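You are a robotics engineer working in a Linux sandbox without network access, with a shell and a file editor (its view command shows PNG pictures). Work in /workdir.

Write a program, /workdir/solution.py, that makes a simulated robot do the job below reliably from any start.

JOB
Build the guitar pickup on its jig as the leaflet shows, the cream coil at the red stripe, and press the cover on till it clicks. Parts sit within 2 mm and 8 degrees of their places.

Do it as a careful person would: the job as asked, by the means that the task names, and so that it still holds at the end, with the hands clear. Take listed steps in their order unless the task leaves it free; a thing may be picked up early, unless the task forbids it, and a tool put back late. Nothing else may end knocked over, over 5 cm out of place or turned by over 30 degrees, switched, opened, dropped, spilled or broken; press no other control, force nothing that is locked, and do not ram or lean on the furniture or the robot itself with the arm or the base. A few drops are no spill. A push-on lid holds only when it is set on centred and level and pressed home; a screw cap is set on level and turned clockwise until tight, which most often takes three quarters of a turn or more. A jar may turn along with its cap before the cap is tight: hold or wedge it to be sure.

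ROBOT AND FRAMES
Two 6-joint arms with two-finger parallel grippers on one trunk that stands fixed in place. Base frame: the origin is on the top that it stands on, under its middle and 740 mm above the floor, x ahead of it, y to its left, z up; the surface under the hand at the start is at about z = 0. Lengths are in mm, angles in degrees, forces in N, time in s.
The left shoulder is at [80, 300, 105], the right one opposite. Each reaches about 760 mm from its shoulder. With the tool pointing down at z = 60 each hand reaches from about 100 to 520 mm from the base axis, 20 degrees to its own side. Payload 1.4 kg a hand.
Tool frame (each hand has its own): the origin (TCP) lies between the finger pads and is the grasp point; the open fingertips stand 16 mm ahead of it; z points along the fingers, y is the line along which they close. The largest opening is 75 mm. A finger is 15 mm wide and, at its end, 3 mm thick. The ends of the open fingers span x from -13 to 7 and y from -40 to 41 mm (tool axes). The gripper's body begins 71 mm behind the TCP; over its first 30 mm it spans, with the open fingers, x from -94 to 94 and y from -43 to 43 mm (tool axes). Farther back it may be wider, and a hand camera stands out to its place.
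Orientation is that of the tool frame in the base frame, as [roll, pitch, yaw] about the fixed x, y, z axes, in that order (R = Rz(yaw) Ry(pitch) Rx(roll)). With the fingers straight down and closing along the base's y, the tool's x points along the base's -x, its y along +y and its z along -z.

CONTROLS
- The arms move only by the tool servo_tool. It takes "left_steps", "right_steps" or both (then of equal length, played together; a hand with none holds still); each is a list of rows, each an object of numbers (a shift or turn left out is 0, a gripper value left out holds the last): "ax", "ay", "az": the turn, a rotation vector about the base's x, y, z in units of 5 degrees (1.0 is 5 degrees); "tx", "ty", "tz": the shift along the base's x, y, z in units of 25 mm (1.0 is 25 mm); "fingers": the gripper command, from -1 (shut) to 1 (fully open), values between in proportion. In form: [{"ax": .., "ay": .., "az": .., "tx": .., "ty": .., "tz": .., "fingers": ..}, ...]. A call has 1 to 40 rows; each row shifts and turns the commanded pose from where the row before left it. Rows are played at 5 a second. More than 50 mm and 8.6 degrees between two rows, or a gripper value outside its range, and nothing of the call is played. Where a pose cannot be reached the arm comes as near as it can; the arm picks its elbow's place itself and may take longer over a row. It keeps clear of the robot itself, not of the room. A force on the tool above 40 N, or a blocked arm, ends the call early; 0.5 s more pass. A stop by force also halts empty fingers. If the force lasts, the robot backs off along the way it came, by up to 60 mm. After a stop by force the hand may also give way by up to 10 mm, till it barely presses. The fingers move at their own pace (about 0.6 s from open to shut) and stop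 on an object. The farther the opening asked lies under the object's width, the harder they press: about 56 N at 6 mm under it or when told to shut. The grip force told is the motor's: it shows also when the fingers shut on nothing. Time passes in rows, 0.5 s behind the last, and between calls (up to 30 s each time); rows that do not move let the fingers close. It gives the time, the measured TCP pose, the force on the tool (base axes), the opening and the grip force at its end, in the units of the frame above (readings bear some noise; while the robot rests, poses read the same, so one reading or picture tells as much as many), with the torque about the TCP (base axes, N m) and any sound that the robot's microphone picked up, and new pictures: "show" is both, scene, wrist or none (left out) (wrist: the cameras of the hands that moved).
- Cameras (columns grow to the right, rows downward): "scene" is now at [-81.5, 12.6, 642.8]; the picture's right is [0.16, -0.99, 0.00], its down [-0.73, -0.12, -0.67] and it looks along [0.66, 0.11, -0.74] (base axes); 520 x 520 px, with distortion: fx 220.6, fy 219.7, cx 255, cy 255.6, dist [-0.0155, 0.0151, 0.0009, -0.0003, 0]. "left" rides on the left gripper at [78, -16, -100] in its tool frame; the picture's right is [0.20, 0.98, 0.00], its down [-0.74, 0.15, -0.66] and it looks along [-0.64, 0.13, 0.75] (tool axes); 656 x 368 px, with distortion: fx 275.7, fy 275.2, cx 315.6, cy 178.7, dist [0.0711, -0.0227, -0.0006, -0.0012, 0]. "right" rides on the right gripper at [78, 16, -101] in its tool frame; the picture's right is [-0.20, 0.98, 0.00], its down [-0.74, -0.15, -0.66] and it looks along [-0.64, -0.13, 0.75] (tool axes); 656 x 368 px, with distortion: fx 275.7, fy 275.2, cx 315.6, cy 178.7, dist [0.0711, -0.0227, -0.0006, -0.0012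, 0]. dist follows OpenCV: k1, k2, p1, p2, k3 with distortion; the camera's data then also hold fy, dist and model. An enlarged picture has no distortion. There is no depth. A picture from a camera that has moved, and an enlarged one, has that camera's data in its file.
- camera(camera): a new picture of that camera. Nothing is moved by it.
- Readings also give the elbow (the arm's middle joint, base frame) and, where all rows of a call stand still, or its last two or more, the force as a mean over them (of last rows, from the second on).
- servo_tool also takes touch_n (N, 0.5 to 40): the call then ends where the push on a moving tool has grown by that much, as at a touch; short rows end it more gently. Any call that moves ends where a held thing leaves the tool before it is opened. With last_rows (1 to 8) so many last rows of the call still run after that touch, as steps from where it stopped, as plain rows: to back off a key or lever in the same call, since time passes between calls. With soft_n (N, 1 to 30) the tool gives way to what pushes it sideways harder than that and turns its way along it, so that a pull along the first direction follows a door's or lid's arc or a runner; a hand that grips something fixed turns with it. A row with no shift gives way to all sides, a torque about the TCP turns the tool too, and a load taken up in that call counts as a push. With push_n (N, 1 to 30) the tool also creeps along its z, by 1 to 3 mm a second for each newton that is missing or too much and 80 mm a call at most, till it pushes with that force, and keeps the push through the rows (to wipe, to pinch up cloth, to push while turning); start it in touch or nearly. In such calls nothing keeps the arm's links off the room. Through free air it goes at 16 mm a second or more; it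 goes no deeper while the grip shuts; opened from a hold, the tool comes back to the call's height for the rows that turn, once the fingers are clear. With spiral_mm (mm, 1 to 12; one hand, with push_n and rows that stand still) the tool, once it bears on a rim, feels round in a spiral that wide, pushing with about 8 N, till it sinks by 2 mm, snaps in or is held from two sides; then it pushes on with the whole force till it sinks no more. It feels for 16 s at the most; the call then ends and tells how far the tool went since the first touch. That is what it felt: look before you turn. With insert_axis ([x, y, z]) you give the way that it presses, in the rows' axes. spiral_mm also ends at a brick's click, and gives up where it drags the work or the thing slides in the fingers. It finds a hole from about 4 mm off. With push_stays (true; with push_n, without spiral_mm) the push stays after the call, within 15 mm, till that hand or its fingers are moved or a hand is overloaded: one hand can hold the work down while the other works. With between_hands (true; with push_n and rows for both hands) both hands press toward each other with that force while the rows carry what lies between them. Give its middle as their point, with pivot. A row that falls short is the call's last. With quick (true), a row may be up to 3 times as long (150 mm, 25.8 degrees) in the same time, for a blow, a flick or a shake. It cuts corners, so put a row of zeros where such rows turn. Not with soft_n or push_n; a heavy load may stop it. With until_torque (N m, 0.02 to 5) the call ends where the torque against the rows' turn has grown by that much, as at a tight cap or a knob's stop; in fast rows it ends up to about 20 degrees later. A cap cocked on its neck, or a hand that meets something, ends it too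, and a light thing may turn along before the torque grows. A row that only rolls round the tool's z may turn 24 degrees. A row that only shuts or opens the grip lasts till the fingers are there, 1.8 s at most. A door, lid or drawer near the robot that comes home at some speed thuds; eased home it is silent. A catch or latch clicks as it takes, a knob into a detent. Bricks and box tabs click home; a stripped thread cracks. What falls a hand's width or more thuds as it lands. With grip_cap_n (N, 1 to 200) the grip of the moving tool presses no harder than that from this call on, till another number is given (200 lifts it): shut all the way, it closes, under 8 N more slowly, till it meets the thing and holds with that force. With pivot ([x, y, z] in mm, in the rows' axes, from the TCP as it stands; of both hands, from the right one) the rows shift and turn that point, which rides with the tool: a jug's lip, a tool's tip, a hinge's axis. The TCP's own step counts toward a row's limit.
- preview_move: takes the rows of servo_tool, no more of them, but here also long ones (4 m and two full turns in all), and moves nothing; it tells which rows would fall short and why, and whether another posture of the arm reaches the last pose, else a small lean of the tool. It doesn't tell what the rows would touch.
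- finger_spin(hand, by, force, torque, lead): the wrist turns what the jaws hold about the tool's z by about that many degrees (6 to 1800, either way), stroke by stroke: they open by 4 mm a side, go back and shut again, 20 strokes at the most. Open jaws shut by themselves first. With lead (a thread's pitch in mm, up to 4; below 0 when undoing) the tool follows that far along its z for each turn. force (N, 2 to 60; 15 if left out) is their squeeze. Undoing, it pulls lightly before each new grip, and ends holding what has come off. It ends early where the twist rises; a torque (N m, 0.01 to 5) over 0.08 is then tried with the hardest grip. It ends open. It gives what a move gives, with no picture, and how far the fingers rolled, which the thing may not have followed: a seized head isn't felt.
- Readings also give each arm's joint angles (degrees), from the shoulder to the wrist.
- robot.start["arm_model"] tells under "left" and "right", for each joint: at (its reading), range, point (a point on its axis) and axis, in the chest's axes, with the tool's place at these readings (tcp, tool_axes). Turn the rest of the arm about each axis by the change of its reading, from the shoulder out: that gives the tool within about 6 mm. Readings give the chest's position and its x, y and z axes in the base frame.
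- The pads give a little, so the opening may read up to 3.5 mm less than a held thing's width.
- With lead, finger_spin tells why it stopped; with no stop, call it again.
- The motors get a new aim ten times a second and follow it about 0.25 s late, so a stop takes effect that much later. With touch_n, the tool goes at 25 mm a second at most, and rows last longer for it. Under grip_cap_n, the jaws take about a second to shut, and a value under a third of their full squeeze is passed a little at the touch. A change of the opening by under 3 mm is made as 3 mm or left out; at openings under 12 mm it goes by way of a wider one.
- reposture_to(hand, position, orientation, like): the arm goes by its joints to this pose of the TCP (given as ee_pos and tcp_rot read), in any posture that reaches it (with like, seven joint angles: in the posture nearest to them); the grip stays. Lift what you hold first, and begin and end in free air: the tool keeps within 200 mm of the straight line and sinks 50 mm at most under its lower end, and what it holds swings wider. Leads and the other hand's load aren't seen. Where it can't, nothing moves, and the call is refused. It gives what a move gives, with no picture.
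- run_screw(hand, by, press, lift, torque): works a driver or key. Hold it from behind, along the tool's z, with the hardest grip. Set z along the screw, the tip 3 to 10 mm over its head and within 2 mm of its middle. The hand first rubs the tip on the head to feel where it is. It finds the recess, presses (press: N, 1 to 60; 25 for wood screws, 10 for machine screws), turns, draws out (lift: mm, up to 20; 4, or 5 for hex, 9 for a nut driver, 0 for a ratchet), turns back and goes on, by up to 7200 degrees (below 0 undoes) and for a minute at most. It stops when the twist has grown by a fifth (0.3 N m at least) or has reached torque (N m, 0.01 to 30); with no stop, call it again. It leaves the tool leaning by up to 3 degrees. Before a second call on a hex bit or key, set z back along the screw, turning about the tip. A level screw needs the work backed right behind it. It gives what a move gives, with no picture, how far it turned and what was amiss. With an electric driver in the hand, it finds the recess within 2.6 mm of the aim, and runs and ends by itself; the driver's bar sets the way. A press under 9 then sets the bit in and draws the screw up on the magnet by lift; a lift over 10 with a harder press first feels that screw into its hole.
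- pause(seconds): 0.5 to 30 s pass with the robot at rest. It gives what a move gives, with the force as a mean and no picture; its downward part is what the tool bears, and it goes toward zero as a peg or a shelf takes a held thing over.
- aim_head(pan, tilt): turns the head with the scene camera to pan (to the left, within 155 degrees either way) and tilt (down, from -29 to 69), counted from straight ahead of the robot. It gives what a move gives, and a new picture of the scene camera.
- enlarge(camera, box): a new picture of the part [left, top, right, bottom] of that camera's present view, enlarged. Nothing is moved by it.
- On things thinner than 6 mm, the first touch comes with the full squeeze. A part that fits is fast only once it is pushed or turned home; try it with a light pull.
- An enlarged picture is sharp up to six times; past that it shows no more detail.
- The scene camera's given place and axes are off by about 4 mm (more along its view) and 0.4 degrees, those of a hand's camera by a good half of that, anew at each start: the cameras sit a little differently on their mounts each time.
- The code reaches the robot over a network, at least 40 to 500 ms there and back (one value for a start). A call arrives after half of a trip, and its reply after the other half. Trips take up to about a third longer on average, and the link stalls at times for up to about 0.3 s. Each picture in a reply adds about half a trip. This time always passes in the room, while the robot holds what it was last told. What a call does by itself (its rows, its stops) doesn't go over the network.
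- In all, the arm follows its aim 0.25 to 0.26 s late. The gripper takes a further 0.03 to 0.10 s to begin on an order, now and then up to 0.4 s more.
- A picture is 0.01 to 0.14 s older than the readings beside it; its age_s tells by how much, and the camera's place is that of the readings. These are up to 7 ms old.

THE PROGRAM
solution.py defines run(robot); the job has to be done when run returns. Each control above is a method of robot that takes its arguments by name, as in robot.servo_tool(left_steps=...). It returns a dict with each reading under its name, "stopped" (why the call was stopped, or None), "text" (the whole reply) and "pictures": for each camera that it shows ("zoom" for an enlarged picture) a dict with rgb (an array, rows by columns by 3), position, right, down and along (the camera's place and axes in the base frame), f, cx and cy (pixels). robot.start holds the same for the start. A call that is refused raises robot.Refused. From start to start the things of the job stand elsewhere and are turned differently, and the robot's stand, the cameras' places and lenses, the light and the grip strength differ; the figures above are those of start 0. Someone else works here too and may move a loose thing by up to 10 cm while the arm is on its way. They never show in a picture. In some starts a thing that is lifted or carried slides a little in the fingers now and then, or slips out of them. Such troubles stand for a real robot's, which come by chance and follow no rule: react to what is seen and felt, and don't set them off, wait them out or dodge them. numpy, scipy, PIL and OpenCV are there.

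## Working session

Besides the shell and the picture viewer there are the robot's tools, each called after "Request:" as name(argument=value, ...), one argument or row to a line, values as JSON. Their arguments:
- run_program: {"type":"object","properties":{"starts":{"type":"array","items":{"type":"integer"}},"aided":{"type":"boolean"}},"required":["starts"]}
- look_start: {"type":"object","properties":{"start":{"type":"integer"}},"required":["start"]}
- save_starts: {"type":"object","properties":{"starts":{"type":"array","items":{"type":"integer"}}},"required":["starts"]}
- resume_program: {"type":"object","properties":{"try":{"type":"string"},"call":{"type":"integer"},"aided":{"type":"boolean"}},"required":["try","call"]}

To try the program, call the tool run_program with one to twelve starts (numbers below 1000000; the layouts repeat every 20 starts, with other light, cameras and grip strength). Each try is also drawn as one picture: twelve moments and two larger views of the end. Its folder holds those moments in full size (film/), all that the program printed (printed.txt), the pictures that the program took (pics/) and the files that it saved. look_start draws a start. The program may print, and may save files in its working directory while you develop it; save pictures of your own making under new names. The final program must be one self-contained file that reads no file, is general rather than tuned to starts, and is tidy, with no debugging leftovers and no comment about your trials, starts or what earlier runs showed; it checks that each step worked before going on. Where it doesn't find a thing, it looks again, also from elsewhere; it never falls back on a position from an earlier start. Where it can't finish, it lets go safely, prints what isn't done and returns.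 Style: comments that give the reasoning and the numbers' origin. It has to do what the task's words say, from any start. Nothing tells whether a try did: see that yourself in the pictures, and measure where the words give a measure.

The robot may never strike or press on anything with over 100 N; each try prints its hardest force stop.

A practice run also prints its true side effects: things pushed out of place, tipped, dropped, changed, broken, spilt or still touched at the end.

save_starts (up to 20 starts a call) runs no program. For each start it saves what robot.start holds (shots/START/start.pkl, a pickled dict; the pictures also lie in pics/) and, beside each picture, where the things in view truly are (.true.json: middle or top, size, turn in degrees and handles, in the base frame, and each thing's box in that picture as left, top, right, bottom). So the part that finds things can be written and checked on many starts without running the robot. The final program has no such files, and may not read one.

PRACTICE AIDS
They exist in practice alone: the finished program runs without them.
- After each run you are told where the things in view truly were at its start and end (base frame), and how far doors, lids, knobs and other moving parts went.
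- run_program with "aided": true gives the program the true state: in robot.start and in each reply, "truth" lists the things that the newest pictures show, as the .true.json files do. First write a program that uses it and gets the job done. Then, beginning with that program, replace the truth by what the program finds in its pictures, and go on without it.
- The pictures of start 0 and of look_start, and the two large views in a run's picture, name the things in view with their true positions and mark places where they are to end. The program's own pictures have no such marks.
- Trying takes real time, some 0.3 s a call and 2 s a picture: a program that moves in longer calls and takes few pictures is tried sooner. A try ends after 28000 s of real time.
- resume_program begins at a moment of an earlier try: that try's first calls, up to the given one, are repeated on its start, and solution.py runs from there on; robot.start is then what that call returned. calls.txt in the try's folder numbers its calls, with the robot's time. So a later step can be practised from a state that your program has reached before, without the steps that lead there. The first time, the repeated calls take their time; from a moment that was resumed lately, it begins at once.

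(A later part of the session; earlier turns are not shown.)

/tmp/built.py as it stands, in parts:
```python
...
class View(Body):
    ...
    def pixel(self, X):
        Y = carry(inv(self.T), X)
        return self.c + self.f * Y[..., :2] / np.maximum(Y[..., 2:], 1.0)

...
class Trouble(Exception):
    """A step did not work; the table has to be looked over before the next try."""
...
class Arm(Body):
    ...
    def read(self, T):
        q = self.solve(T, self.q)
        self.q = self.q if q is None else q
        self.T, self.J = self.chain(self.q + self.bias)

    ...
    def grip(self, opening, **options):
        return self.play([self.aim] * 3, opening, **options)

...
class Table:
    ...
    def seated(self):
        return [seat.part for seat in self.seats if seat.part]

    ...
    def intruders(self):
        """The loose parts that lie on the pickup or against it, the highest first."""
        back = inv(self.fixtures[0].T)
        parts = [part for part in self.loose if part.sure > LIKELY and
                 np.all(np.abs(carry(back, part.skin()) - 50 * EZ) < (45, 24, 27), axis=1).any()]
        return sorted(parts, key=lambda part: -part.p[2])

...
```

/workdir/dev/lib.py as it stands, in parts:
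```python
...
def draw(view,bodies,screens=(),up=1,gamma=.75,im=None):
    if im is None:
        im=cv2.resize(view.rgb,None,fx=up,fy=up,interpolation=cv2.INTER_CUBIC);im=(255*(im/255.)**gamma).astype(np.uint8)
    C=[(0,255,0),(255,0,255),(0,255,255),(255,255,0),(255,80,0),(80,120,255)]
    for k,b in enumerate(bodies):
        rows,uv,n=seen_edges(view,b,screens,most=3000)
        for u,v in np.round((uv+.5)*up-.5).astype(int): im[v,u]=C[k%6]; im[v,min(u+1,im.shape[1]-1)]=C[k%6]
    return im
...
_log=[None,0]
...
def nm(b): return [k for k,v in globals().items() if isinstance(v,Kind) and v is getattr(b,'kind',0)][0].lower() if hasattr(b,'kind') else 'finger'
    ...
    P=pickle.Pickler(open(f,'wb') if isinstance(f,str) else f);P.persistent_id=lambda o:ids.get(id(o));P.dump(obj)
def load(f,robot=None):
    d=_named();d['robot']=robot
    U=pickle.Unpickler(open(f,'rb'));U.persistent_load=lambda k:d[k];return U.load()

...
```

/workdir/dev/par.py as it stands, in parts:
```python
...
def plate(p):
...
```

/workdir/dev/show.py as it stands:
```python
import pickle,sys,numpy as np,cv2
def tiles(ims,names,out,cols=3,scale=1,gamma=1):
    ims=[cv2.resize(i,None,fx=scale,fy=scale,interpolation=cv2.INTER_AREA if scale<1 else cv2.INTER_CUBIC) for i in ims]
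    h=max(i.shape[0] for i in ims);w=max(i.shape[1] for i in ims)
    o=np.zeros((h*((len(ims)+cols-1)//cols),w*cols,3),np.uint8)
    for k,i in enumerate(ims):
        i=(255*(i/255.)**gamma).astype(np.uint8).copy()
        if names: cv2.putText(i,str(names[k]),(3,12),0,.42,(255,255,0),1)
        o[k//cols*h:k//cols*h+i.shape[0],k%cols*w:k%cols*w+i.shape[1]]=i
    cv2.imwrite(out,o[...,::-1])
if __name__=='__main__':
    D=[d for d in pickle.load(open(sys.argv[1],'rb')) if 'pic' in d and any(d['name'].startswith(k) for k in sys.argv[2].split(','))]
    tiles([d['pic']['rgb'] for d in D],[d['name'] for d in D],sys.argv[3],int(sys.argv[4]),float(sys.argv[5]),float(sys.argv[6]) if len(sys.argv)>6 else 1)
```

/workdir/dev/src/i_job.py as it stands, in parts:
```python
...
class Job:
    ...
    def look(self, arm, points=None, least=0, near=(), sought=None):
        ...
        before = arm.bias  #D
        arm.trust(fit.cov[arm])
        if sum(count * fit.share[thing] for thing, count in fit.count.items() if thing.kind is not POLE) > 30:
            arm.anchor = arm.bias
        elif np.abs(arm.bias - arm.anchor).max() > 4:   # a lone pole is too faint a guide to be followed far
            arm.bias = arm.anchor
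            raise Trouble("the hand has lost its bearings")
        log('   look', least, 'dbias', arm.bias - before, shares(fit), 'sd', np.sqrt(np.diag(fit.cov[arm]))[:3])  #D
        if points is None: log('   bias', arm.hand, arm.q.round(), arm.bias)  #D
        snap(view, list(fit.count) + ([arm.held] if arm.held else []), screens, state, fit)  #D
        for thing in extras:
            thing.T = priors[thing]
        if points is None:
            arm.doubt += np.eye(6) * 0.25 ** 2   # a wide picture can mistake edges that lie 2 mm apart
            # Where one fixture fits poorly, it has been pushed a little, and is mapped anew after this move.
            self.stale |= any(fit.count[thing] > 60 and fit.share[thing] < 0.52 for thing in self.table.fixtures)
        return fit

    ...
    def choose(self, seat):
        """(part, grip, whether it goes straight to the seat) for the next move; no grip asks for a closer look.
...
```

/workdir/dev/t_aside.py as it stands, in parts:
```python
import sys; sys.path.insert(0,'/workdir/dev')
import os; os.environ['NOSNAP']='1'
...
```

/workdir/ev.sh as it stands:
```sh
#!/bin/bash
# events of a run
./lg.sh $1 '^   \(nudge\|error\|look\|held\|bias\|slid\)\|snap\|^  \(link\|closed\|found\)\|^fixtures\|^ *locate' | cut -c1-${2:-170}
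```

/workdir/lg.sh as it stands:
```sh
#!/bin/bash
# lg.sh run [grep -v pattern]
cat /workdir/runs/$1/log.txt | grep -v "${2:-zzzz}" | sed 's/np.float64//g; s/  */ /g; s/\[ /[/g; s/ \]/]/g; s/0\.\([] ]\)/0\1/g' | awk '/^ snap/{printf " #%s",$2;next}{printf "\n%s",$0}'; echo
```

```bash
cd /workdir; cat > /tmp/e5.py <<'E'
import sys; sys.path.insert(0,'/workdir/dev'); from ed import *
sub('i_job','''        if points is None:
            arm.doubt += np.eye(6) * 0.25 ** 2''','''        # While it lies open on the jig, a baseplate that is in its place fits by 0.6 or more.
        bare, jig = len(self.table.seated()) < 5, self.table.fixtures[0]
        if bare and min(fit.count[plate.part], fit.count[jig]) > 100 and fit.share[plate.part] < 0.3 < fit.share[jig] / 2:
            for seat in self.table.seats:
                seat.part = None
            self.astray = plate
            raise Trouble("the baseplate has been knocked out of its place")
        if points is None:
            arm.doubt += np.eye(6) * 0.25 ** 2''')
E
python3 /tmp/e5.py; ls runs/036_start26/o/*survey.pkl | head -3; cat > /tmp/t5.py <<'E'
import sys; sys.path.insert(0,'/workdir/dev')
import os;os.environ['NOSNAP']='1'
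from lib import *
import lib
lib._log[0]=sys.stdout
job,wide,top=load(sys.argv[1]);tb=job.table
for s in tb.seats: s.part=None
tb.map(wide,top)
for p in tb.loose:
    if p.kind is not POLE: print(nm(p),p.p,p.T[2,:3],round(p.sure,2))
print([nm(p) for p in tb.intruders()])
t=time.time();part,grip,direct=job.choose(tb.seats[0]);print(nm(part),grip and (part.T@grip.link)[:3,1:].T,direct,time.time()-t)
im=draw(top,[p for p in tb.loose],());u,v=top.pixel(tb.fixtures[0].p).astype(int)
cv2.imwrite('/tmp/a.png',cv2.resize(im[v-130:v+110,u-150:u+150],None,fx=2.5,fy=2.5)[...,::-1])
E
python3 /tmp/t5.py runs/036_start26/o/050_survey.pkl
```

```text
runs/036_start26/o/000_survey.pkl
runs/036_start26/o/050_survey.pkl
runs/036_start26/o/091_survey.pklTraceback (most recent call last):
  File "/tmp/t5.py", line 6, in <module>
    job,wide,top=load(sys.argv[1]);tb=job.table
                 ~~~~^^^^^^^^^^^^^
  File "/workdir/dev/lib.py", line 62, in load
    U=pickle.Unpickler(open(f,'rb'));U.persistent_load=lambda k:d[k];return U.load()
                                                                            ~~~~~~^^
AttributeError: Can't get attribute 'Refused' on <module '__main__' from '/tmp/t5.py'>
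```

```bash
cd /workdir; python3 - <<'E'
s=open('dev/lib.py').read()
s=s.replace("def load(f,robot=None):\n","def load(f,robot=None):\n    if not hasattr(sys.modules['__main__'],'Refused'): sys.modules['__main__'].Refused=type('Refused',(Exception,),{})\n")
open('dev/lib.py','w').write(s)
E
python3 /tmp/t5.py runs/036_start26/o/050_survey.pkl | cut -c1-250
```

```text
fixtures jig 0.75/334 pole_board 0.92/447 coil_board 0.80/364 [ 0.    0.   -0.32 -0.26  0.14  0.  ]
MAP ba 0.46 mag0.46 spw0.68 boc0.77 bob0.61 co 0.82 pog0.79 pos0.65 pog0.65 pog0.64 pos0.63 pog0.62 pos0.59 pos0.57 pos0.56 pog0.56 pos0.50 pog0.48 pos0.42
baseplate [ 301.01 -108.33   42.74] [ 0. -0. -1.] 0.46
magnet [295.88 133.33  14.92] [-0.  0.  1.] 0.46
spacer [298.91  45.18  22.94] [-0.  0.  1.] 0.68
bobbin [202.53 119.69   5.53] [ 0. -0.  1.] 0.77
bobbin [291.87 129.03  23.42] [-0.    0.01  1.  ] 0.61
cover [ 334.3  -308.49   21.79] [-0. -0.  1.] 0.82
['baseplate']
baseplate [[  -1.      0.04    0.  ]
 [  -0.      0.     -1.  ]
 [ 301.01 -108.33   54.64]] False 0.36904001235961914
```

View /tmp/a.png

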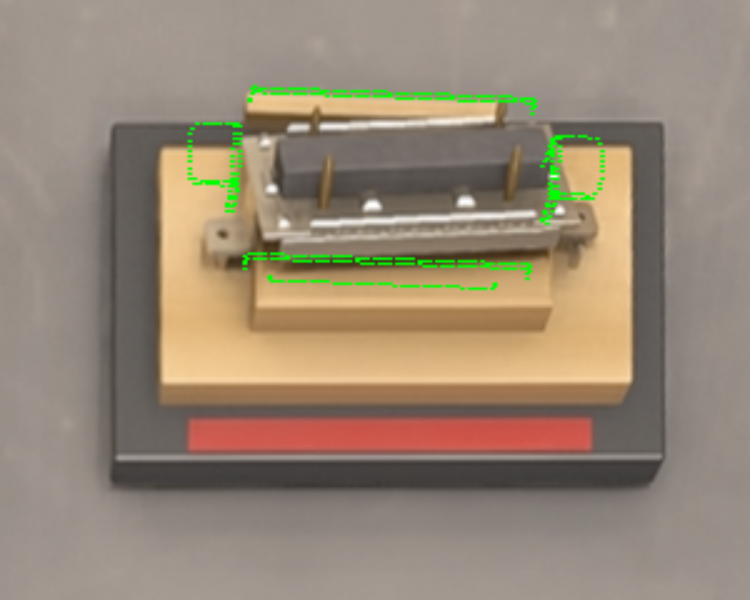

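```bash
cd /workdir; grep -n "def jig_shape" -A16 dev/src/b_parts.py; grep -n "def baseplate_shape" -A22 dev/src/b_parts.py; cat > /tmp/st4.py <<'E'
import re,glob,numpy as np
H={}
for f in sorted(glob.glob('runs/03[3-6]_start*/log.txt')):
    L=open(f).read().split('\n')
    for i,l in enumerate(L):
        if l.startswith('=='): k=int(l.split()[1])
        if l.strip().startswith('locate') and not L[i-1].strip().startswith('locate') and k in(1,2,3) and 'start26' not in f:
            e=[x for x in L[i-6:i] if 'error' in x]
            if e: H.setdefault(k,[]).append(float(e[-1].split(' h ')[1].split()[0]))
for k in H: print(k,np.sort(H[k]))
E
python3 /tmp/st4.py
```

```text
10:def jig_shape():
11-    s = Shape(2.0)
12-    s.body(rect(124, 75.4, 0), rect(124, 75.4, 13), rect(122.6, 74, 13.65), skip=(0,), weight=0.4)
13-    s.block(104, 51.8, 13.65, 21.7)
14-    s.body(rect(64.6, 29.5, 21.7), rect(64.6, 29.5, 30.7), rect(62.5, 27.4, 32))
15-    s.mark(rect(90, 8.3, 13.75, y=-31.75), weight=0.5)
16-    s.paint(rect(85, 3, 13.65, y=-31.75), RED).paint(rect(99, 47, 21.7), WOOD)
17-    s.paint(rect(112, 55, 13.65, y=2.5)[[0, 1, 2, 1, 0, 3]], GREY)
18-    for k in SIGNS:
19-        s.body(*(circle(r, z, 39 * k, n=12) for r, z in ((1.3, 21.7), (1.3, 26), (0.4, 28.1))))
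20-    return s
21-
22-
23-def board_shape():
24-    s = Shape(3.0).block(189, 169, 0, BOARD_TOP, skip=(0,), weight=0.3).mark(rect(180, 160, BOARD_TOP))
25-    s.paint(rect(174, 154, BOARD_TOP), GREEN).paint(rect(184.5, 164.5, BOARD_TOP), WOOD)
26-    return s.paint(rect(199, 179, 0), GREY)
48:def baseplate_shape():
49-    """The origin is on the plate's upper face."""
50-    s = Shape(1.2).block(68, 36.1, -1.2, 0, weight=0)
51-    ear = np.array([(32.8, -6), (41, -6), (42.4, -5.4), (43, -4), (43, 4), (42.4, 5.4), (41, 6), (32.8, 6)])
52-
53-    def stud(length, width, taper, x, y):
54-        s.body(rect(length, width, 0, x=x, y=y), rect(length - taper, width - taper, 2.1, x=x, y=y), weight=0.4)
55-
56-    for k in SIGNS:
57-        s.block(48, 1.2, 0, 1.9, y=17.45 * k, skip=(0,), weight=0.6)
58-        s.block(60, 1, -4.9, -1.2, y=17.5 * k, skip=(1,), weight=0.6)
59-        s.block(1.2, 12, -10.8, -1.2, x=33.4 * k, skip=(1,))
60-        s.body(*(np.c_[k * ear, np.full(8, z)] for z in (-10.8, -9.6)))
61-        s.mark(circle(1.65, -9.6, 39 * k, n=12), weight=2)
62-        stud(2.15, 8.2, 1.3, 30.4 * k, 0)
63-        s.line(np.array([34 * k, -18, 0]), np.array([34 * k, 18, 0]), EZ, k * EX)
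64-    for a, b in CORNERS:
65-        # Between the corners the plate's side is flush with the rim and the skirt, and shows no edge.
66-        s.line(np.array([24 * a, 17.9 * b, 0]), np.array([34 * a, 17.9 * b, 0]), EZ, b * EY, 0.6)
67-        s.body(*(circle(r, z, 20 * a, 9 * b, 12) for r, z in ((1.1, 0), (1.1, 8.7), (0.33, 10.75))), weight=1.5)
68-        stud(3.7, 5.7, 1.9, 10 * a, 9.4 * b)
69-        stud(2.35, 3.5, 1.3, 29.5 * a, 14.75 * b)
70-    return s
1 [-1.4 -0.5 -0.5 -0.5 -0.4 -0.4 -0.4 -0.4 -0.4 -0.3 -0.3 -0.2 -0.2 -0.2
 -0.2 -0.2 -0.2 -0.1 -0.   0.1  0.2  1.1  1.1]
2 [-0.5 -0.5 -0.4 -0.4 -0.3 -0.3 -0.3 -0.2 -0.2 -0.2 -0.1 -0.1 -0.1 -0.1
 -0.1  0.   0.   0.1  0.1  0.1  0.3  0.7  0.7]
3 [-0.6 -0.6 -0.6 -0.5 -0.5 -0.5 -0.5 -0.4 -0.4 -0.4 -0.3 -0.3 -0.3 -0.3
 -0.3 -0.2 -0.2 -0.2 -0.1  0.  -0.  -0.   0.2]
```

```bash
cd /workdir; ls runs/036_start23; sed -n '1,3p;16,19p' runs/036_start23/calls.txt | cut -c1-700; ls runs/036_start23/pics | head -8; cat runs/036_start23/pics/$(ls runs/036_start23/pics | grep json | sed -n 25p) | cut -c1-600
```

```text
bands.txt
calls.txt
film
film.png
log.txt
o
pics
printed.txt
s0_0.pkl
s10_0.pkl
s11_0.pkl
s11_1.pkl
s12_0.pkl
s13_0.pkl
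s14_0.pkl
s15_0.pkl
s16_0.pkl
s17_0.pkl
s17_1.pkl
s18_0.pkl
s1_0.pkl
s2_0.pkl
s3_0.pkl
s4_0.pkl
s5_0.pkl
s5_1.pkl
s6_0.pkl
s7_0.pkl
s8_0.pkl
s9_0.pkl
solution.py
1 0.1 s enlarge
2 0.3 s enlarge
3 4.9 s servo_tool
16 33.5 s servo_tool
17 33.5 s enlarge
18 33.9 s enlarge
19 36.9 s servo_tool
000_left.json
000_left.png
000_right.json
000_right.png
000_scene.json
000_scene.png
001_zoom.json
001_zoom.png
{"position": [285.1, 18.0, 134.2], "right": [0.9792, 0.1985, -0.0408], "down": [0.1598, -0.6329, 0.7575], "along": [0.1245, -0.7484, -0.6515], "f": 571.7, "cx": 317.6, "cy": 321.6, "age_s": 0.015}
```

```bash
cd /workdir; ./ev.sh 036_start37 130 | grep -v "filling\|revised\|PLACED" | awk '/NOT IN|TROUBLE|STOPPED|ASIDE|COVERED/{print prev1; print prev; print; prev="";prev1=""; next}{prev1=prev; prev=$0}' | grep -v '^$' | head -30; echo; awk '/== 15 gold pole try 3/,/== 15 gold pole try 4/' runs/036_start31/log.txt | grep -v "nudge\|bias \(left\|right\)\|slid\|held" | cut -c1-150 | sed 's/ \+/ /g' | tail -16
```

```text
== 3 spacer try 0 call 101 t 144.9 cpu 22
grip spacer [252.51 91.44 22.93] [0 0 1.] True left cost 0.0 4.0 11.0 tool [1. 0 0 0 -0 -1.]
NOT IN
NOT IN
NOT IN
NOT IN
TROUBLE the part does not go in call 143 
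== 3 spacer try 1 call 143 t 205.2 cpu 25
ASIDE [160 -70 3.22] [0 0 1.]
== 5 black coil try 0 call 226 t 323.6 cpu 36
grip bobbin [152.9 181.58 8.67] [-0 1. 0] False left cost 0.0 66.7 73.7 tool [-0.12 0.99 -0 0 -0 -1.]
ASIDE [160 -70 8.95] [0 1. 0]
== 5 black coil try 1 call 247 t 364.5 cpu 38
grip bobbin [160.52 -70.91 8.65] [0 1. 0] False right cost 0.6 66.7 73.7 tool [0 1. 0 -0.14 0 -0.99]
ASIDE [160 -70 8.95] [0 -1. 0]
== 5 black coil try 2 call 268 t 408.7 cpu 41
grip bobbin [160.44 -68.88 8.65] [0 -1. 0] False right cost 0.0 66.7 73.7 tool [0 1. -0 0 -0 -1.]
STOPPED stopped in row 6 (right hand): the held thing left the tool; the commanded pose is now the measured one 0.0 [-0.3, -0.7, -
TROUBLE stopped in row 6 (right hand): the held thing left the tool; the commanded pose is now the measured one call 282 
SWEEP [156.98 -373.35 15.] [('gold', array([163.01, -367.27, 2.38]), (0.51))]
grip pole [163.01 -367.27 2.38] [0 1. -0] False right cost 9.3 4.76 74.00119988463757 tool [-0.23 0.97 0 -0 -0 -1.]
ASIDE [170 -70 2.68] [0 1. 0]

 look 200 dbias [ 0. -0.18 0.31 -0.34 0.04 0.07] jig 0.69/129 bobbin 0.80/150 baseplate 0.44/26 sd [0.24 0.33 0.33]
 snap 278
 error [ 0.37 -0.78 -0.25 -0.21 -0. ] h 11.3 miss 0.86
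 look 200 dbias [-0.07 -0.14 -0. -0.03 0.06 -0.01] jig 0.72/145 bobbin 0.87/242 baseplate 0.74/69 sd [0.3 0.34 0.3 ]
 snap 279
 locate [ 0.03 -0. -0.09 0.02 0.12 -0. ] 0.92
 locate [-0.04 -0.03 2.52 0.07 -0.13 0.01] 0.53
 locate [ 0.02 -0.09 4.47 0.28 0.09 0.01] 0.44
 locate [-0. -0.02 7.4 0.06 0.02 0. ] 0.28
 locate [-0. -0.01 9.94 0.02 0.03 0. ] 0.2
 locate [-0.01 -0. 12.52 -0.02 0.01 0. ] 0.15
 snap 280
 PLACED [ 0.03 -0. -0.09 0.02 0.12 -0. ] 0.92
 filling -0.02 0.03 1.40
TROUBLE the part is not to be seen in its place call 635 
== 15 gold pole try 4 call 635 t 939.7 cpu 125
```

```bash
cd /workdir; ls; ls dev dev/src; wc -l dev/src/*; grep -n "glare" dev/src/*
```

```text
dev
ev.sh
lg.sh
log.txt
ov.py
ov2.py
pics
runs
shots
solution.py
start0
tile.py
tp.sh
dev:
__pycache__
an1.py
an2.py
build.py
dev_solution.py
ed.py
f1.py
head.txt
k0.py
kin0.py
lib.py
m0.py
old_view.py
p_poles.py
par.py
plot.py
show.py
src
t_aside.py
t_bias.py
t_bias2.py
t_bias3.py
t_cands.py
t_coil.py
t_col.py
t_crop.py
t_crops.py
t_feat.py
t_find.py
t_loc.py
t_map.py
t_odd.py
t_odd2.py
t_placed.py
t_plan.py
t_pole.py
t_resurvey.py
t_scatter.py
t_self.py
t_self2.py
t_v.py

dev/src:
a_geom.py
b_parts.py
c_view.py
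d_arm.py
e_things.py
f_plan.py
g_find.py
h_table.py
i_job.py
j_run.py
   231 dev/src/a_geom.py
   122 dev/src/b_parts.py
   360 dev/src/c_view.py
   256 dev/src/d_arm.py
   121 dev/src/e_things.py
   189 dev/src/f_plan.py
   389 dev/src/g_find.py
   147 dev/src/h_table.py
   692 dev/src/i_job.py
    11 dev/src/j_run.py
  2518 total
dev/src/g_find.py:224:        # A black one is a fifth as bright but for glare, which is white.
dev/src/g_find.py:253:    """What shows in the seat's hole: the coil's dark "copper", a pole's colour, or white "glare" off a pole's end.
dev/src/g_find.py:265:    return "gold" if b > 0.55 else "glare" if rgb.max() > 230 else "silver"
dev/src/i_job.py:249:        return seated and filling(self.view, seat, screens) in (seat.colour, "glare")
```

```bash
cd /workdir; cat dev/src/g_find.py
```

```text
# ---------------------------------------------------------------- finding things

NEAR_CORNER, FAR_CORNER = np.array([20, -560]), np.array([540, 560])   # the table before both hands


def on_table(p):
    """Whether the place is so far within the mapped table that the clutter round it is known."""
    return np.all((p[:2] > NEAR_CORNER + 25) & (p[:2] < FAR_CORNER - 25))


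def tiles_of(view):
    """Overlapping boxes, a sixth of the view wide, that cover the table."""
    X = np.array([(x, y, 0) for x, y in itertools.product(*np.linspace(NEAR_CORNER, FAR_CORNER, 40).T)])
    uv, w = view.pixel(X).clip(0, view.size), int(view.size[0] / 6) + 1

    def starts(values):
        return np.linspace(values.min(), values.max() - w, int(np.ceil((np.ptp(values) - 6) / (w - 6)))).astype(int).tolist()

    return [[left, top, left + w, top + w] for top in starts(uv[:, 1])
            for left in starts(uv[np.abs(uv[:, 1] - top - w / 2) < w / 2 + 1, 0])]


def overhead(views, scale=1.75):
    """Pictures taken from one place, joined and redrawn as if the camera looked straight down on the
    table, at scale pixels to the millimetre: as many as the scene camera has when enlarged six times."""
    eye = views[0].p
    size = np.round((FAR_CORNER - NEAR_CORNER)[::-1] * scale).astype(int)
    f, c, R = scale * eye[2], (FAR_CORNER - eye[:2])[::-1] * scale, np.c_[-EY, -EX, -EZ]
    total = np.zeros((size[1], size[0], 4), np.float32)
    for view in views:
        H = matrix(view.f, view.c) @ view.T[:3, :3].T @ R @ np.linalg.inv(matrix(f, c))
        # Each picture fades out toward its border, so that seams make no edges.
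        u, v = (np.minimum(np.arange(n), np.arange(n)[::-1]).clip(0, 25).astype(np.float32) for n in view.size)
        weighted = np.dstack([view.rgb, np.ones_like(view.rgb[..., 0])]) * np.outer(v, u)[..., None]
        total += cv2.warpPerspective(weighted, H, tuple(size), flags=cv2.INTER_CUBIC | cv2.WARP_INVERSE_MAP)
    top = View(dict(rgb=(total[..., :3] / np.maximum(total[..., 3:], 1)).round().clip(0, 255), f=f, cx=c[0], cy=c[1],
                    position=eye, right=R[:, 0], down=R[:, 1], along=R[:, 2]))
    top.foreign = grown(np.pad(total[2:-2, 2:-2, 3] < 1, 2, constant_values=True), 4)
    return top


def matrix(f, c):
    return np.array([[f, 0, c[0]], [0, f, c[1]], [0, 0, 1]])


def grown(mask, by):
    return cv2.dilate(mask.astype(np.uint8), cv2.getStructuringElement(cv2.MORPH_ELLIPSE, (2 * int(by) + 1,) * 2))


def blobs(mask, least):
    """The pixels (column, row) of each connected part of the mask with more than least of them, largest first."""
    n, labels, stats, _ = cv2.connectedComponentsWithStats(mask.astype(np.uint8))
    area = stats[:, cv2.CC_STAT_AREA]
    return [np.argwhere(labels == k)[:, ::-1] for k in np.argsort(-area) if k and area[k] > least]


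class Relief:
    """How high the table is covered, in cells of 1 mm."""

    def __init__(self, bodies=()):
        self.heights = np.zeros(FAR_CORNER - NEAR_CORNER, np.float32)
        tops = [carry(body.T, corners) for body in bodies for _, _, corners in body.shape.solids]
        for X in sorted(tops, key=lambda X: X[:, 2].max()):
            self.cover(X, X[:, 2].max())
        # What stands right at a wall is not to count as standing on it.
        self.heights = cv2.erode(self.heights, np.ones((3, 3)))
        for board in (body for body in bodies if body.shape is POLE_BOARD.shape):
            for x, y in RACK_HOLES:
                self.cover(carry(board.T, circle(3.6, 0, x, y)), BOARD_TOP)

    def cover(self, X, height):
        outline = cv2.convexHull(np.round((X[:, :2] - NEAR_CORNER)[:, ::-1]).astype(np.int32))
        cv2.fillConvexPoly(self.heights, outline, float(height))

    def over(self, X):
        """The points' heights over what lies under them."""
        cell = np.round(X[..., :2] - NEAR_CORNER).astype(int).clip(0, np.array(self.heights.shape) - 1)
        return X[..., 2] - self.heights[cell[..., 0], cell[..., 1]]

    gap = over

    def landings(self, body, eye):
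        """The poses along the line of sight at which the body rests on something, the highest first."""
        X = body.skin()
        way = (eye - body.p) / (eye - body.p)[2]
        lifts = np.arange(56, -0.1, -0.5) - X[:, 2].min()
        gaps = self.over(X + lifts[:, None, None] * way).min(1)
        runs = itertools.groupby(range(len(gaps)), lambda k: abs(gaps[k]) < 0.8)
        best = [min(run, key=lambda k: abs(gaps[k])) for close, run in runs if close]
        return [nudged(body.T, np.r_[(lifts[k] - gaps[k]) * way, 0, 0, 0]) for k in best]

    def bears(self, body):
        """Whether the body's middle lies over or between the places where it touches something; a tilted
        body needs a prop as well."""
        X = body.skin()
        slack = 0.6 + 0.06 * body.shape.radius   # what an error of 3.5 degrees makes
        touching = np.min([self.over(X + d) for d in circle(2.5, 0, n=6)], axis=0) < slack
        if not touching.any() or not lies_flat(body.T) and np.ptp(X[touching, 2]) < slack + 1:
            return False
        hull = cv2.convexHull(X[touching, :2].astype(np.float32))
        return cv2.pointPolygonTest(hull, tuple(body.p[:2].tolist()), True) > -slack / 2


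CHANCE = 0.3   # how well a model's edges are confirmed in clutter where the thing is not


def unexplained(view, shrink, known, blind=()):
    """The view's maps without the edges of the known things, and low where no part can be or be seen."""
    maps = view.maps(shrink, blind, CHANCE / 2)
    known = [body for body in known if view.shows(body)]
    masks = np.zeros((8,) + maps.shape[1:], np.uint8)
    for body in known:
        E = body.shape.edges[seen_rows(view, body, [(other, 0.2) for other in known], 3000)]
        ends = [view.pixel(carry(body.T, E[:, :3] + k * body.shape.step / 2 * E[:, 3:6])) for k in SIGNS]
        for _, _, corners in body.shape.solids:
            hull = cv2.convexHull(view.pixel(carry(body.T, corners)).astype(np.float32))[:, 0]
            ends = np.r_[ends[0], hull], np.r_[ends[1], np.roll(hull, 1, 0)]
        way = way_of((ends[1] - ends[0])[:, ::-1] * [1, -1])
        lines = np.round((np.stack(ends, 1).clip(-9999, 9999) + 0.5) / shrink - 0.5).astype(np.int32)
        for k, mask in enumerate(masks):
            cv2.polylines(mask, lines[(way - k + 1) % 8 < 3], False, 1, int(np.clip(2 * view.scale(body.p) / shrink, 3, 7)))
    maps[:8] = np.where(masks, np.minimum(maps[:8], CHANCE), maps[:8])
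    maps[:, cv2.resize(view.foreign, maps.shape[:0:-1], interpolation=cv2.INTER_NEAREST) > 0] = 0
    return maps


def sightings(view, maps, shrink, shape, turns, cells, reach):
    """Rough poses with one of these turns, the best first, at which the maps show the shape within reach
    mm of the cells."""
    out, body = [], Body(np.eye(4), shape)
    for centre in cells:
        r = reach * view.scale(centre)
        scores = []
        for R in turns:
            body.T = pose(R, centre)
            X, which, weight = template(view, [body], (), 70, -r)
            scores.append(shift_scores(maps, view.pixel(X), which, weight, r, shrink))
        scores = np.array(scores)
        for score, u, v in peaks(scores.max(0), 60, 0.2):
            p = view.on_level(view.pixel(centre) + shrink * (np.array([u, v]) - scores.shape[1] // 2), centre[2])
            out.append((score, pose(turns[scores[:, v, u].argmax()], p)))
    kept = []
    for score, T in sorted(out, key=lambda sighting: -sighting[0]):
        # One thing makes many peaks: the best three stand for it.
        apart = norm(np.reshape([other[:3, 3] for other in kept], (-1, 3)) - T[:3, 3])
        if apart.min(initial=99) > 2.5 and (apart < 1.3 * shape.radius).sum() < 3:
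            kept.append(T)
    return kept


def lies_flat(T):
    return np.abs(T[2, :3]).max() > np.cos(np.radians(3))


def fallen(thing):
    return thing.kind is POLE and abs(thing.T[2, 2]) < 0.5


def levelled(R):
    """R, tipped till the axis that is nearest to upright is quite so."""
    up = R[:, np.abs(R[2]).argmax()]
    up = up * np.sign(up[2])
    return turn(unit(cross(up, EZ)) * angle(up, EZ)) @ R


def streak(view, maps, shrink, pole, screens):
    """A pole's side mirrors the room as stripes along it, which can outshine its outline. Gives how well (0 to 1)
    such stripes fill the pole and end round it, and the pose within 2.5 mm at which they do so best."""
    axis = pole.T[:3, 2]
    across = cross(axis, unit(view.p - pole.p))
    along, aside = np.array(list(itertools.product(np.arange(-12, 13, 1.5), (-4.5, -3.6, -2, -1, 0, 1, 2, 3.6, 4.5)))).T
    X = pole.p + np.outer(along, axis) + np.outer(aside, unit(across))
    clear, middle = ~hidden(view, X, screens) & view.sees(X), np.abs(aside) < 3
    zones = [clear & zone for zone in (middle & (np.abs(along) < 8), ~middle, middle & (along > 10), middle & (along < -10))]
    if norm(across) < 0.6 or zones[0].sum() < 15 or not np.any(zones[1:]):
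        return 0.0, pole.T
    way = way_of(np.diff(view.pixel([pole.p, pole.p + axis]), axis=0)[:, ::-1] * [1, -1]).repeat(len(X))
    within, *around = (shift_scores(maps, view.pixel(X[zone]), way, np.ones(zone.sum()), 2.5 * view.scale(pole.p), shrink)
                       for zone in zones if zone.any())
    score, u, v = peaks(within - np.max(around, axis=0), 1, -2)[0]
    uv = view.pixel(pole.p) + shrink * (np.array([u, v]) - len(within) // 2)
    return score, pose(pole.T[:3, :3], view.on_level(uv, pole.p[2]))


def judge(view, maps, shrink, thing, relief, screens):
    """Fits a roughly placed thing, lets it come to rest, and notes how sure (0 to 1) the sighting is."""
    flat = lies_flat(thing.T)
    cov = spread(2, 0.2 if flat else 8, 4, 0.3)
    Fit({thing: cov}, [(view, thing, ())], (5, 4, 3, 2.5) if flat else (7, 6, 5, 4, 3, 2.5))
    best = 0.0, thing.T
    for thing.T in relief.landings(thing, view.p):
        fit = Fit({thing: cov}, [(view, thing, screens)], (3, 2.5, 2))
        X, which, weight = template(view, [thing], screens, 200)
        # Any straight edge confirms one side of a thing, so the weaker side counts twice.
        left = (X - thing.p) @ cross(thing.T[:3, thing.kind.half.argmax()], thing.p - view.p) > 0
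        sides = [shift_scores(maps, view.pixel(X[side]), which[side], weight[side], 0, shrink).item() for side in (left, ~left)]
        fresh = (sum(sides) + min(sides)) / 3
        if fallen(thing):
            stripes, T = streak(view, maps, shrink, thing, screens)
            log('     streak %.2f %.2f' % (fresh, stripes)) if os.environ.get('V') else 0  #D
            # A highlight may lie 2 mm off the middle, so a fair outline tells the place better.
            fresh, thing.T = max(fresh, stripes), T if stripes > fresh + 0.25 else thing.T
        # What is hidden tells little either way. Lying poles and tilted things are rarer, and have
        # more ways to fit by chance.
        sure = CHANCE + ((fit.share[thing] + 2 * fresh) / 3 - CHANCE) * share_in_sight(view, thing, screens) ** 0.5
        sure -= 0.2 * (not relief.bears(thing))
        sure -= 0.03 * (not flat) if thing.kind is not POLE else 0.09 if not flat else 0.05 * fallen(thing)
        log('     ', thing.p, thing.T[2, :3], '%.2f %.2f %.2f' % (fit.share[thing], fresh, share_in_sight(view, thing, screens)), relief.bears(thing), '%.2f' % sure) if os.environ.get('V') else 0  #D
        best = max(best, (sure, thing.T), key=lambda b: b[0])
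    thing.sure, thing.T = best
    thing.cov = spread(2.5, 0.7, 3, 0.4) if flat else spread(3, 5, 4, 2)
    thing.colour = colour_of(view, thing, screens)


def colour_of(view, thing, screens=()):
    """The colour of a coil, a pole or a bar, or "other" where it has none that its kind comes in."""
    def shown(X):
        X = carry(thing.T, X)
        clear = ~hidden(view, X, [screen for screen in screens if screen[0] is not thing])
        return view.colours(view.pixel(X[clear] if clear.any() else X))

    if thing.kind is BOBBIN:
        # A cream flange is about as bright as the brightest things in a picture, and has a yellowness of 0.3.
        # A black one is a fifth as bright but for glare, which is white.
        rgb = np.median(shown(stadium(60, 11.5, 5.6 * np.sign((view.p - thing.p) @ thing.T[:3, 2]))), axis=0)
        value = rgb.mean() / np.percentile(view.image[::8, ::8].mean(2), 92)
        thing.value = value  #D
        return "cream" if value > 0.5 and tints(rgb)[1] > 0.14 else "black"
    if thing.kind is POLE:
        # Gold has a yellowness over 1 but for its highlights; silver has 0.5 at most, where it mirrors wood.
        up = thing.T[2, 2]
        rgb = shown(circle(1.0, 9 * np.sign(up), n=8) if abs(up) > 0.7 else np.vstack([circle(1.4, z, n=6) for z in range(-7, 8)]))
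        value = np.percentile(tints(rgb)[1], 70)
        thing.value = value  #D
        return "gold" if value > 0.66 else "silver" if value > -0.15 else "other"
    if thing.kind in (MAGNET, SPACER):
        a, b = tints(np.median(shown(np.outer(np.linspace(-25, 25, 25), EX)), axis=0))
        return "grey" if max(abs(a), abs(b)) < 0.24 else "wood" if 0.1 < a < 0.48 and 0.24 < b < 0.72 else "other"
    return None


def covered(view, seat, screens):
    """Whether something lies or stands at the seat's hole. The bare flange round it is of one colour within 0.3."""
    coil = seat.parent.part
    L = circle(5.3, 5.52, seat.link[0, 3], n=24)
    X = carry(coil.T, L[norm(np.abs(L[:, :2]) - [20, 0]) > 2.2])   # but for the pins' holes
    X = X[view.sees(X) & ~hidden(view, X, [screen for screen in screens if screen[0].carrier])]
    c = np.log(view.colours(view.pixel(X)) + 15) if len(X) else np.zeros((1, 3))
    return (np.abs(c - np.median(c, axis=0)).max(1) > 0.4).sum() > 1


def filling(view, seat, screens):
    """What shows in the seat's hole: the coil's dark "copper", a pole's colour, or white "glare" off a pole's end.
    None where the hole is hidden, or where the view grazes it and sees only its rim."""
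    X = carry(seat.T, np.r_[circle(0.6, 8.5, n=4), circle(1.4, 8.5, n=10)])
    X = X[view.sees(X) & ~hidden(view, X, [screen for screen in screens if screen[0] is not seat.part])]
    if len(X) < 9 or grazes(view, seat):
        return None
    rgb = np.median(view.colours(view.pixel(X)), axis=0)
    a, b = tints(rgb)
    log('   filling %.2f %.2f %.2f' % (a, b, rgb.mean() / np.percentile(view.image[::8, ::8].mean(2), 92))) if not seat.part else 0  #D
    # Copper has a redness over 0.8 and as much yellowness; gold has twice as much yellowness as redness.
    if a > 0.35 and a > 0.65 * b or rgb.mean() < 10:
        return "copper"
    return "gold" if b > 0.55 else "glare" if rgb.max() > 230 else "silver"


def grazes(view, seat):
    return angle(view.p - seat.T[:3, 3], EZ) > 68


# How sure a sighting is that chance hardly ever makes, that counts as a thing, or that is worth a closer look.
CLEAR, LIKELY, DOUBTFUL = 0.58, 0.45, 0.35


def detect(view, kind, cells, reach, known, most, clutter, blind=(), expected=()):
    """Up to most things of that kind near the cells, the surest first. The expected poses are favoured."""
    shrink = max(1, round(np.median([view.scale(c) for c in cells]) * (0.55 if kind is POLE else 1.1)))
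    maps, relief = unexplained(view, shrink, known, blind), Relief(known)
    screens = [(body, 0.2) for body in list(known) + list(blind) if view.shows(body)]
    found = {}

    def weigh(poses, favour=0.0):
        for thing in (Thing(kind, T) for T in poses):
            judge(view, maps, shrink, thing, relief, screens)
            # The tray's and the leaflet's lines look like a bar. A plug's pin or a stretch of lead looks like a
            # pole, but has more of the plug or the lead at its end, be it only in the picture.
            false = np.mean(clutter.over(thing.skin() * [1, 1, 0]) < -20) > 0.3
            if kind is POLE:
                false |= clutter.over(carry(thing.T, np.outer(np.linspace(-16, 16, 9), EZ)) * [1, 1, 0]).min() < 0
                sleeve = carry(thing.T, np.vstack([circle(5, z, n=6) for z in range(-16, 17, 4)]))
                thing.sure -= 0.15 * (clutter.over(view.on_level(view.pixel(sleeve), 3) * [1, 1, 0]).min() < 0)
            if thing.sure > DOUBTFUL and thing.colour in kind.colours and on_table(thing.p) and not false:
                found[thing] = thing.sure + favour

    weigh(expected, 0.05)
    for turns in kind.rests if sum(thing.sure > CLEAR for thing in found) < most else ():
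        weigh(sightings(view, maps, shrink, kind.shape, turns, cells, reach)[:3 * most + 3])
    out, taken = [], view.cover((), 2)
    for thing in sorted(found, key=found.get)[::-1]:
        mask = view.cover([thing], 2)
        if len(out) < most and (mask & taken).sum() < 0.2 * mask.sum():
            out.append(thing)
            taken |= grown(mask, 1)
    return out


def find_fixtures(top, before, seated):
    """The jig and the two boards, or None. They lie flat on the table, which also sets the camera's height
    and tilt. Where they were before is tried first."""
    maps, out, screens = top.maps(5), [], [(part, 0.2) for part in seated]
    cells = [np.array([300, y, 0.0]) for y in (-345, -115, 115, 345)]

    def fits(thing):
        return agreement(top, [thing], screens, seek(top, thing, spread(5, 0.01, 4, 0.01), [thing], screens)) > 0.5

    for k, kind in enumerate((JIG, POLE_BOARD, COIL_BOARD)):
        thing = Thing(kind, before[k].T if before else at(), steady=True)
        if not (before and fits(thing)):
            thing.T = (sightings(top, maps, 5, kind.shape, kind.rests[0], cells, 150) + [at()])[0]
            if not fits(thing):
                return None
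        out.append(thing)
        maps[:, top.cover([thing], 5) > 0] = 0
    free = {thing: spread(3, 0.01, 2, 0.01) for thing in out} | {top: spread(0.01, 0.4, 0.01, 5)}
    fit = Fit(free, [(top, thing, screens) for thing in out], (4, 3, 2.5, 2, 2))
    log('fixtures', shares(fit), offset(top.T, top.told))  #D
    return out


def find_leaflet(view):
    """The leaflet as a slab: the brightest large patch, whose lower edge stands on the table."""
    light = view.image.min(2)
    X = view.on_level(np.moveaxis(np.indices(light.shape)[::-1], 0, -1), 0)
    ahead = (X[..., 0] > 300) & (np.abs(X[..., 1]) < 0.5 * X[..., 0] + 250) & (X[..., 0] < 1400)
    for uv in blobs(ahead & (light > 0.8 * np.percentile(light[ahead], 93)), 2000)[:1]:
        hull = view.on_level(cv2.convexHull(uv.astype(np.int32))[:, 0], 0)
        a, b = (hull[(hull[:, 0] + k * hull[:, 1] / 2).argmin()] for k in SIGNS)
        # It is 420 by 297 mm and leans back by 25 degrees; a little less is on the safe side.
        foot, head = (rect(60, norm(b - a) + 8, z, x=27 + 0.42 * z) for z in (0, 280))
        return [Body(at(*(a + b) / 2, heading(b - a) - 90), Shape(9).body(foot, head, weight=0))]
    return []


def find_clutter(top, fixtures, leaflets):
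    """The leads (9 mm high) and the tray (26 mm): long patches of strong red, blue or yellow. The table
    behind the leaflet's foot counts like the tray."""
    a, b = tints(top.image)
    relief, scale = Relief(), top.scale(np.zeros(3))
    mask = np.zeros(a.shape, np.float32)
    free = (top.foreign | grown(top.cover(fixtures), 3)) == 0
    # Gold and copper are yellow too, but no part is over 90 mm long.
    for colour, least in ((a - b > 0.7, 30), (b < -0.35, 30), ((b > 1.0) & (a < 0.5), 100)):
        colour &= free
        for uv in blobs(grown(colour, 4 * scale), 300 * scale ** 2):
            if max(cv2.minAreaRect(uv.astype(np.float32))[1]) > least * scale:
                uv = uv[colour[uv[:, 1], uv[:, 0]]]
                mask[uv[:, 1], uv[:, 0]] = 26 if len(uv) > 3000 * scale ** 2 else 9
    # The tray is filled in where other things lie in it.
    mask[cv2.morphologyEx((mask > 20).astype(np.uint8), cv2.MORPH_CLOSE, np.ones((61, 61))) > 0] = 26
    top.foreign |= grown(mask > 0, 2.5 * scale)
    cells = np.moveaxis(np.indices(relief.heights.shape), 0, -1) + NEAR_CORNER
    relief.heights = top.colours(top.pixel(np.dstack([cells, relief.heights])), cv2.dilate(mask, np.ones((9, 9))))[..., 0]
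    for leaflet in leaflets:
        relief.cover(carry(leaflet.T, rect(300, 440, 0, x=143)), 26)
    return relief


def robot_bases():
    """Each arm's column."""
    shape = Shape(9).body(circle(48, 0, n=10), circle(48, 135, n=10), weight=0)
    return [Body(at(60, 300 * side), shape) for side in SIGNS]


def robot_parts():
    """What else the scene camera sees of the parked robot: upper arms, the foot plates' holes, the mast's foot."""
    shape = Shape(9).body(circle(60, 0, *MAST), circle(60, 1, *MAST), weight=0)
    for side in SIGNS:
        shape.body(*(circle(40, z, 65, 318 * side, 10) for z in (90, 400)), weight=0)
        for x, y in itertools.product((35, 85), (212, 253)):
            shape.body(*(circle(6, z, x, y * side, 8) for z in (0, 1)), weight=0)
    return [Body(at(), shape)]


def cells_round(p, rings):
    """The middles of 100 mm squares on the table, in so many rings round that place."""
    steps = 100 * np.arange(-rings, rings + 1)
    cells = [np.array([p[0] + x, p[1] + y, 15]) for x in steps for y in steps]
    return [c for c in sorted(cells, key=lambda c: norm(c - p)) if on_table(c)]
```

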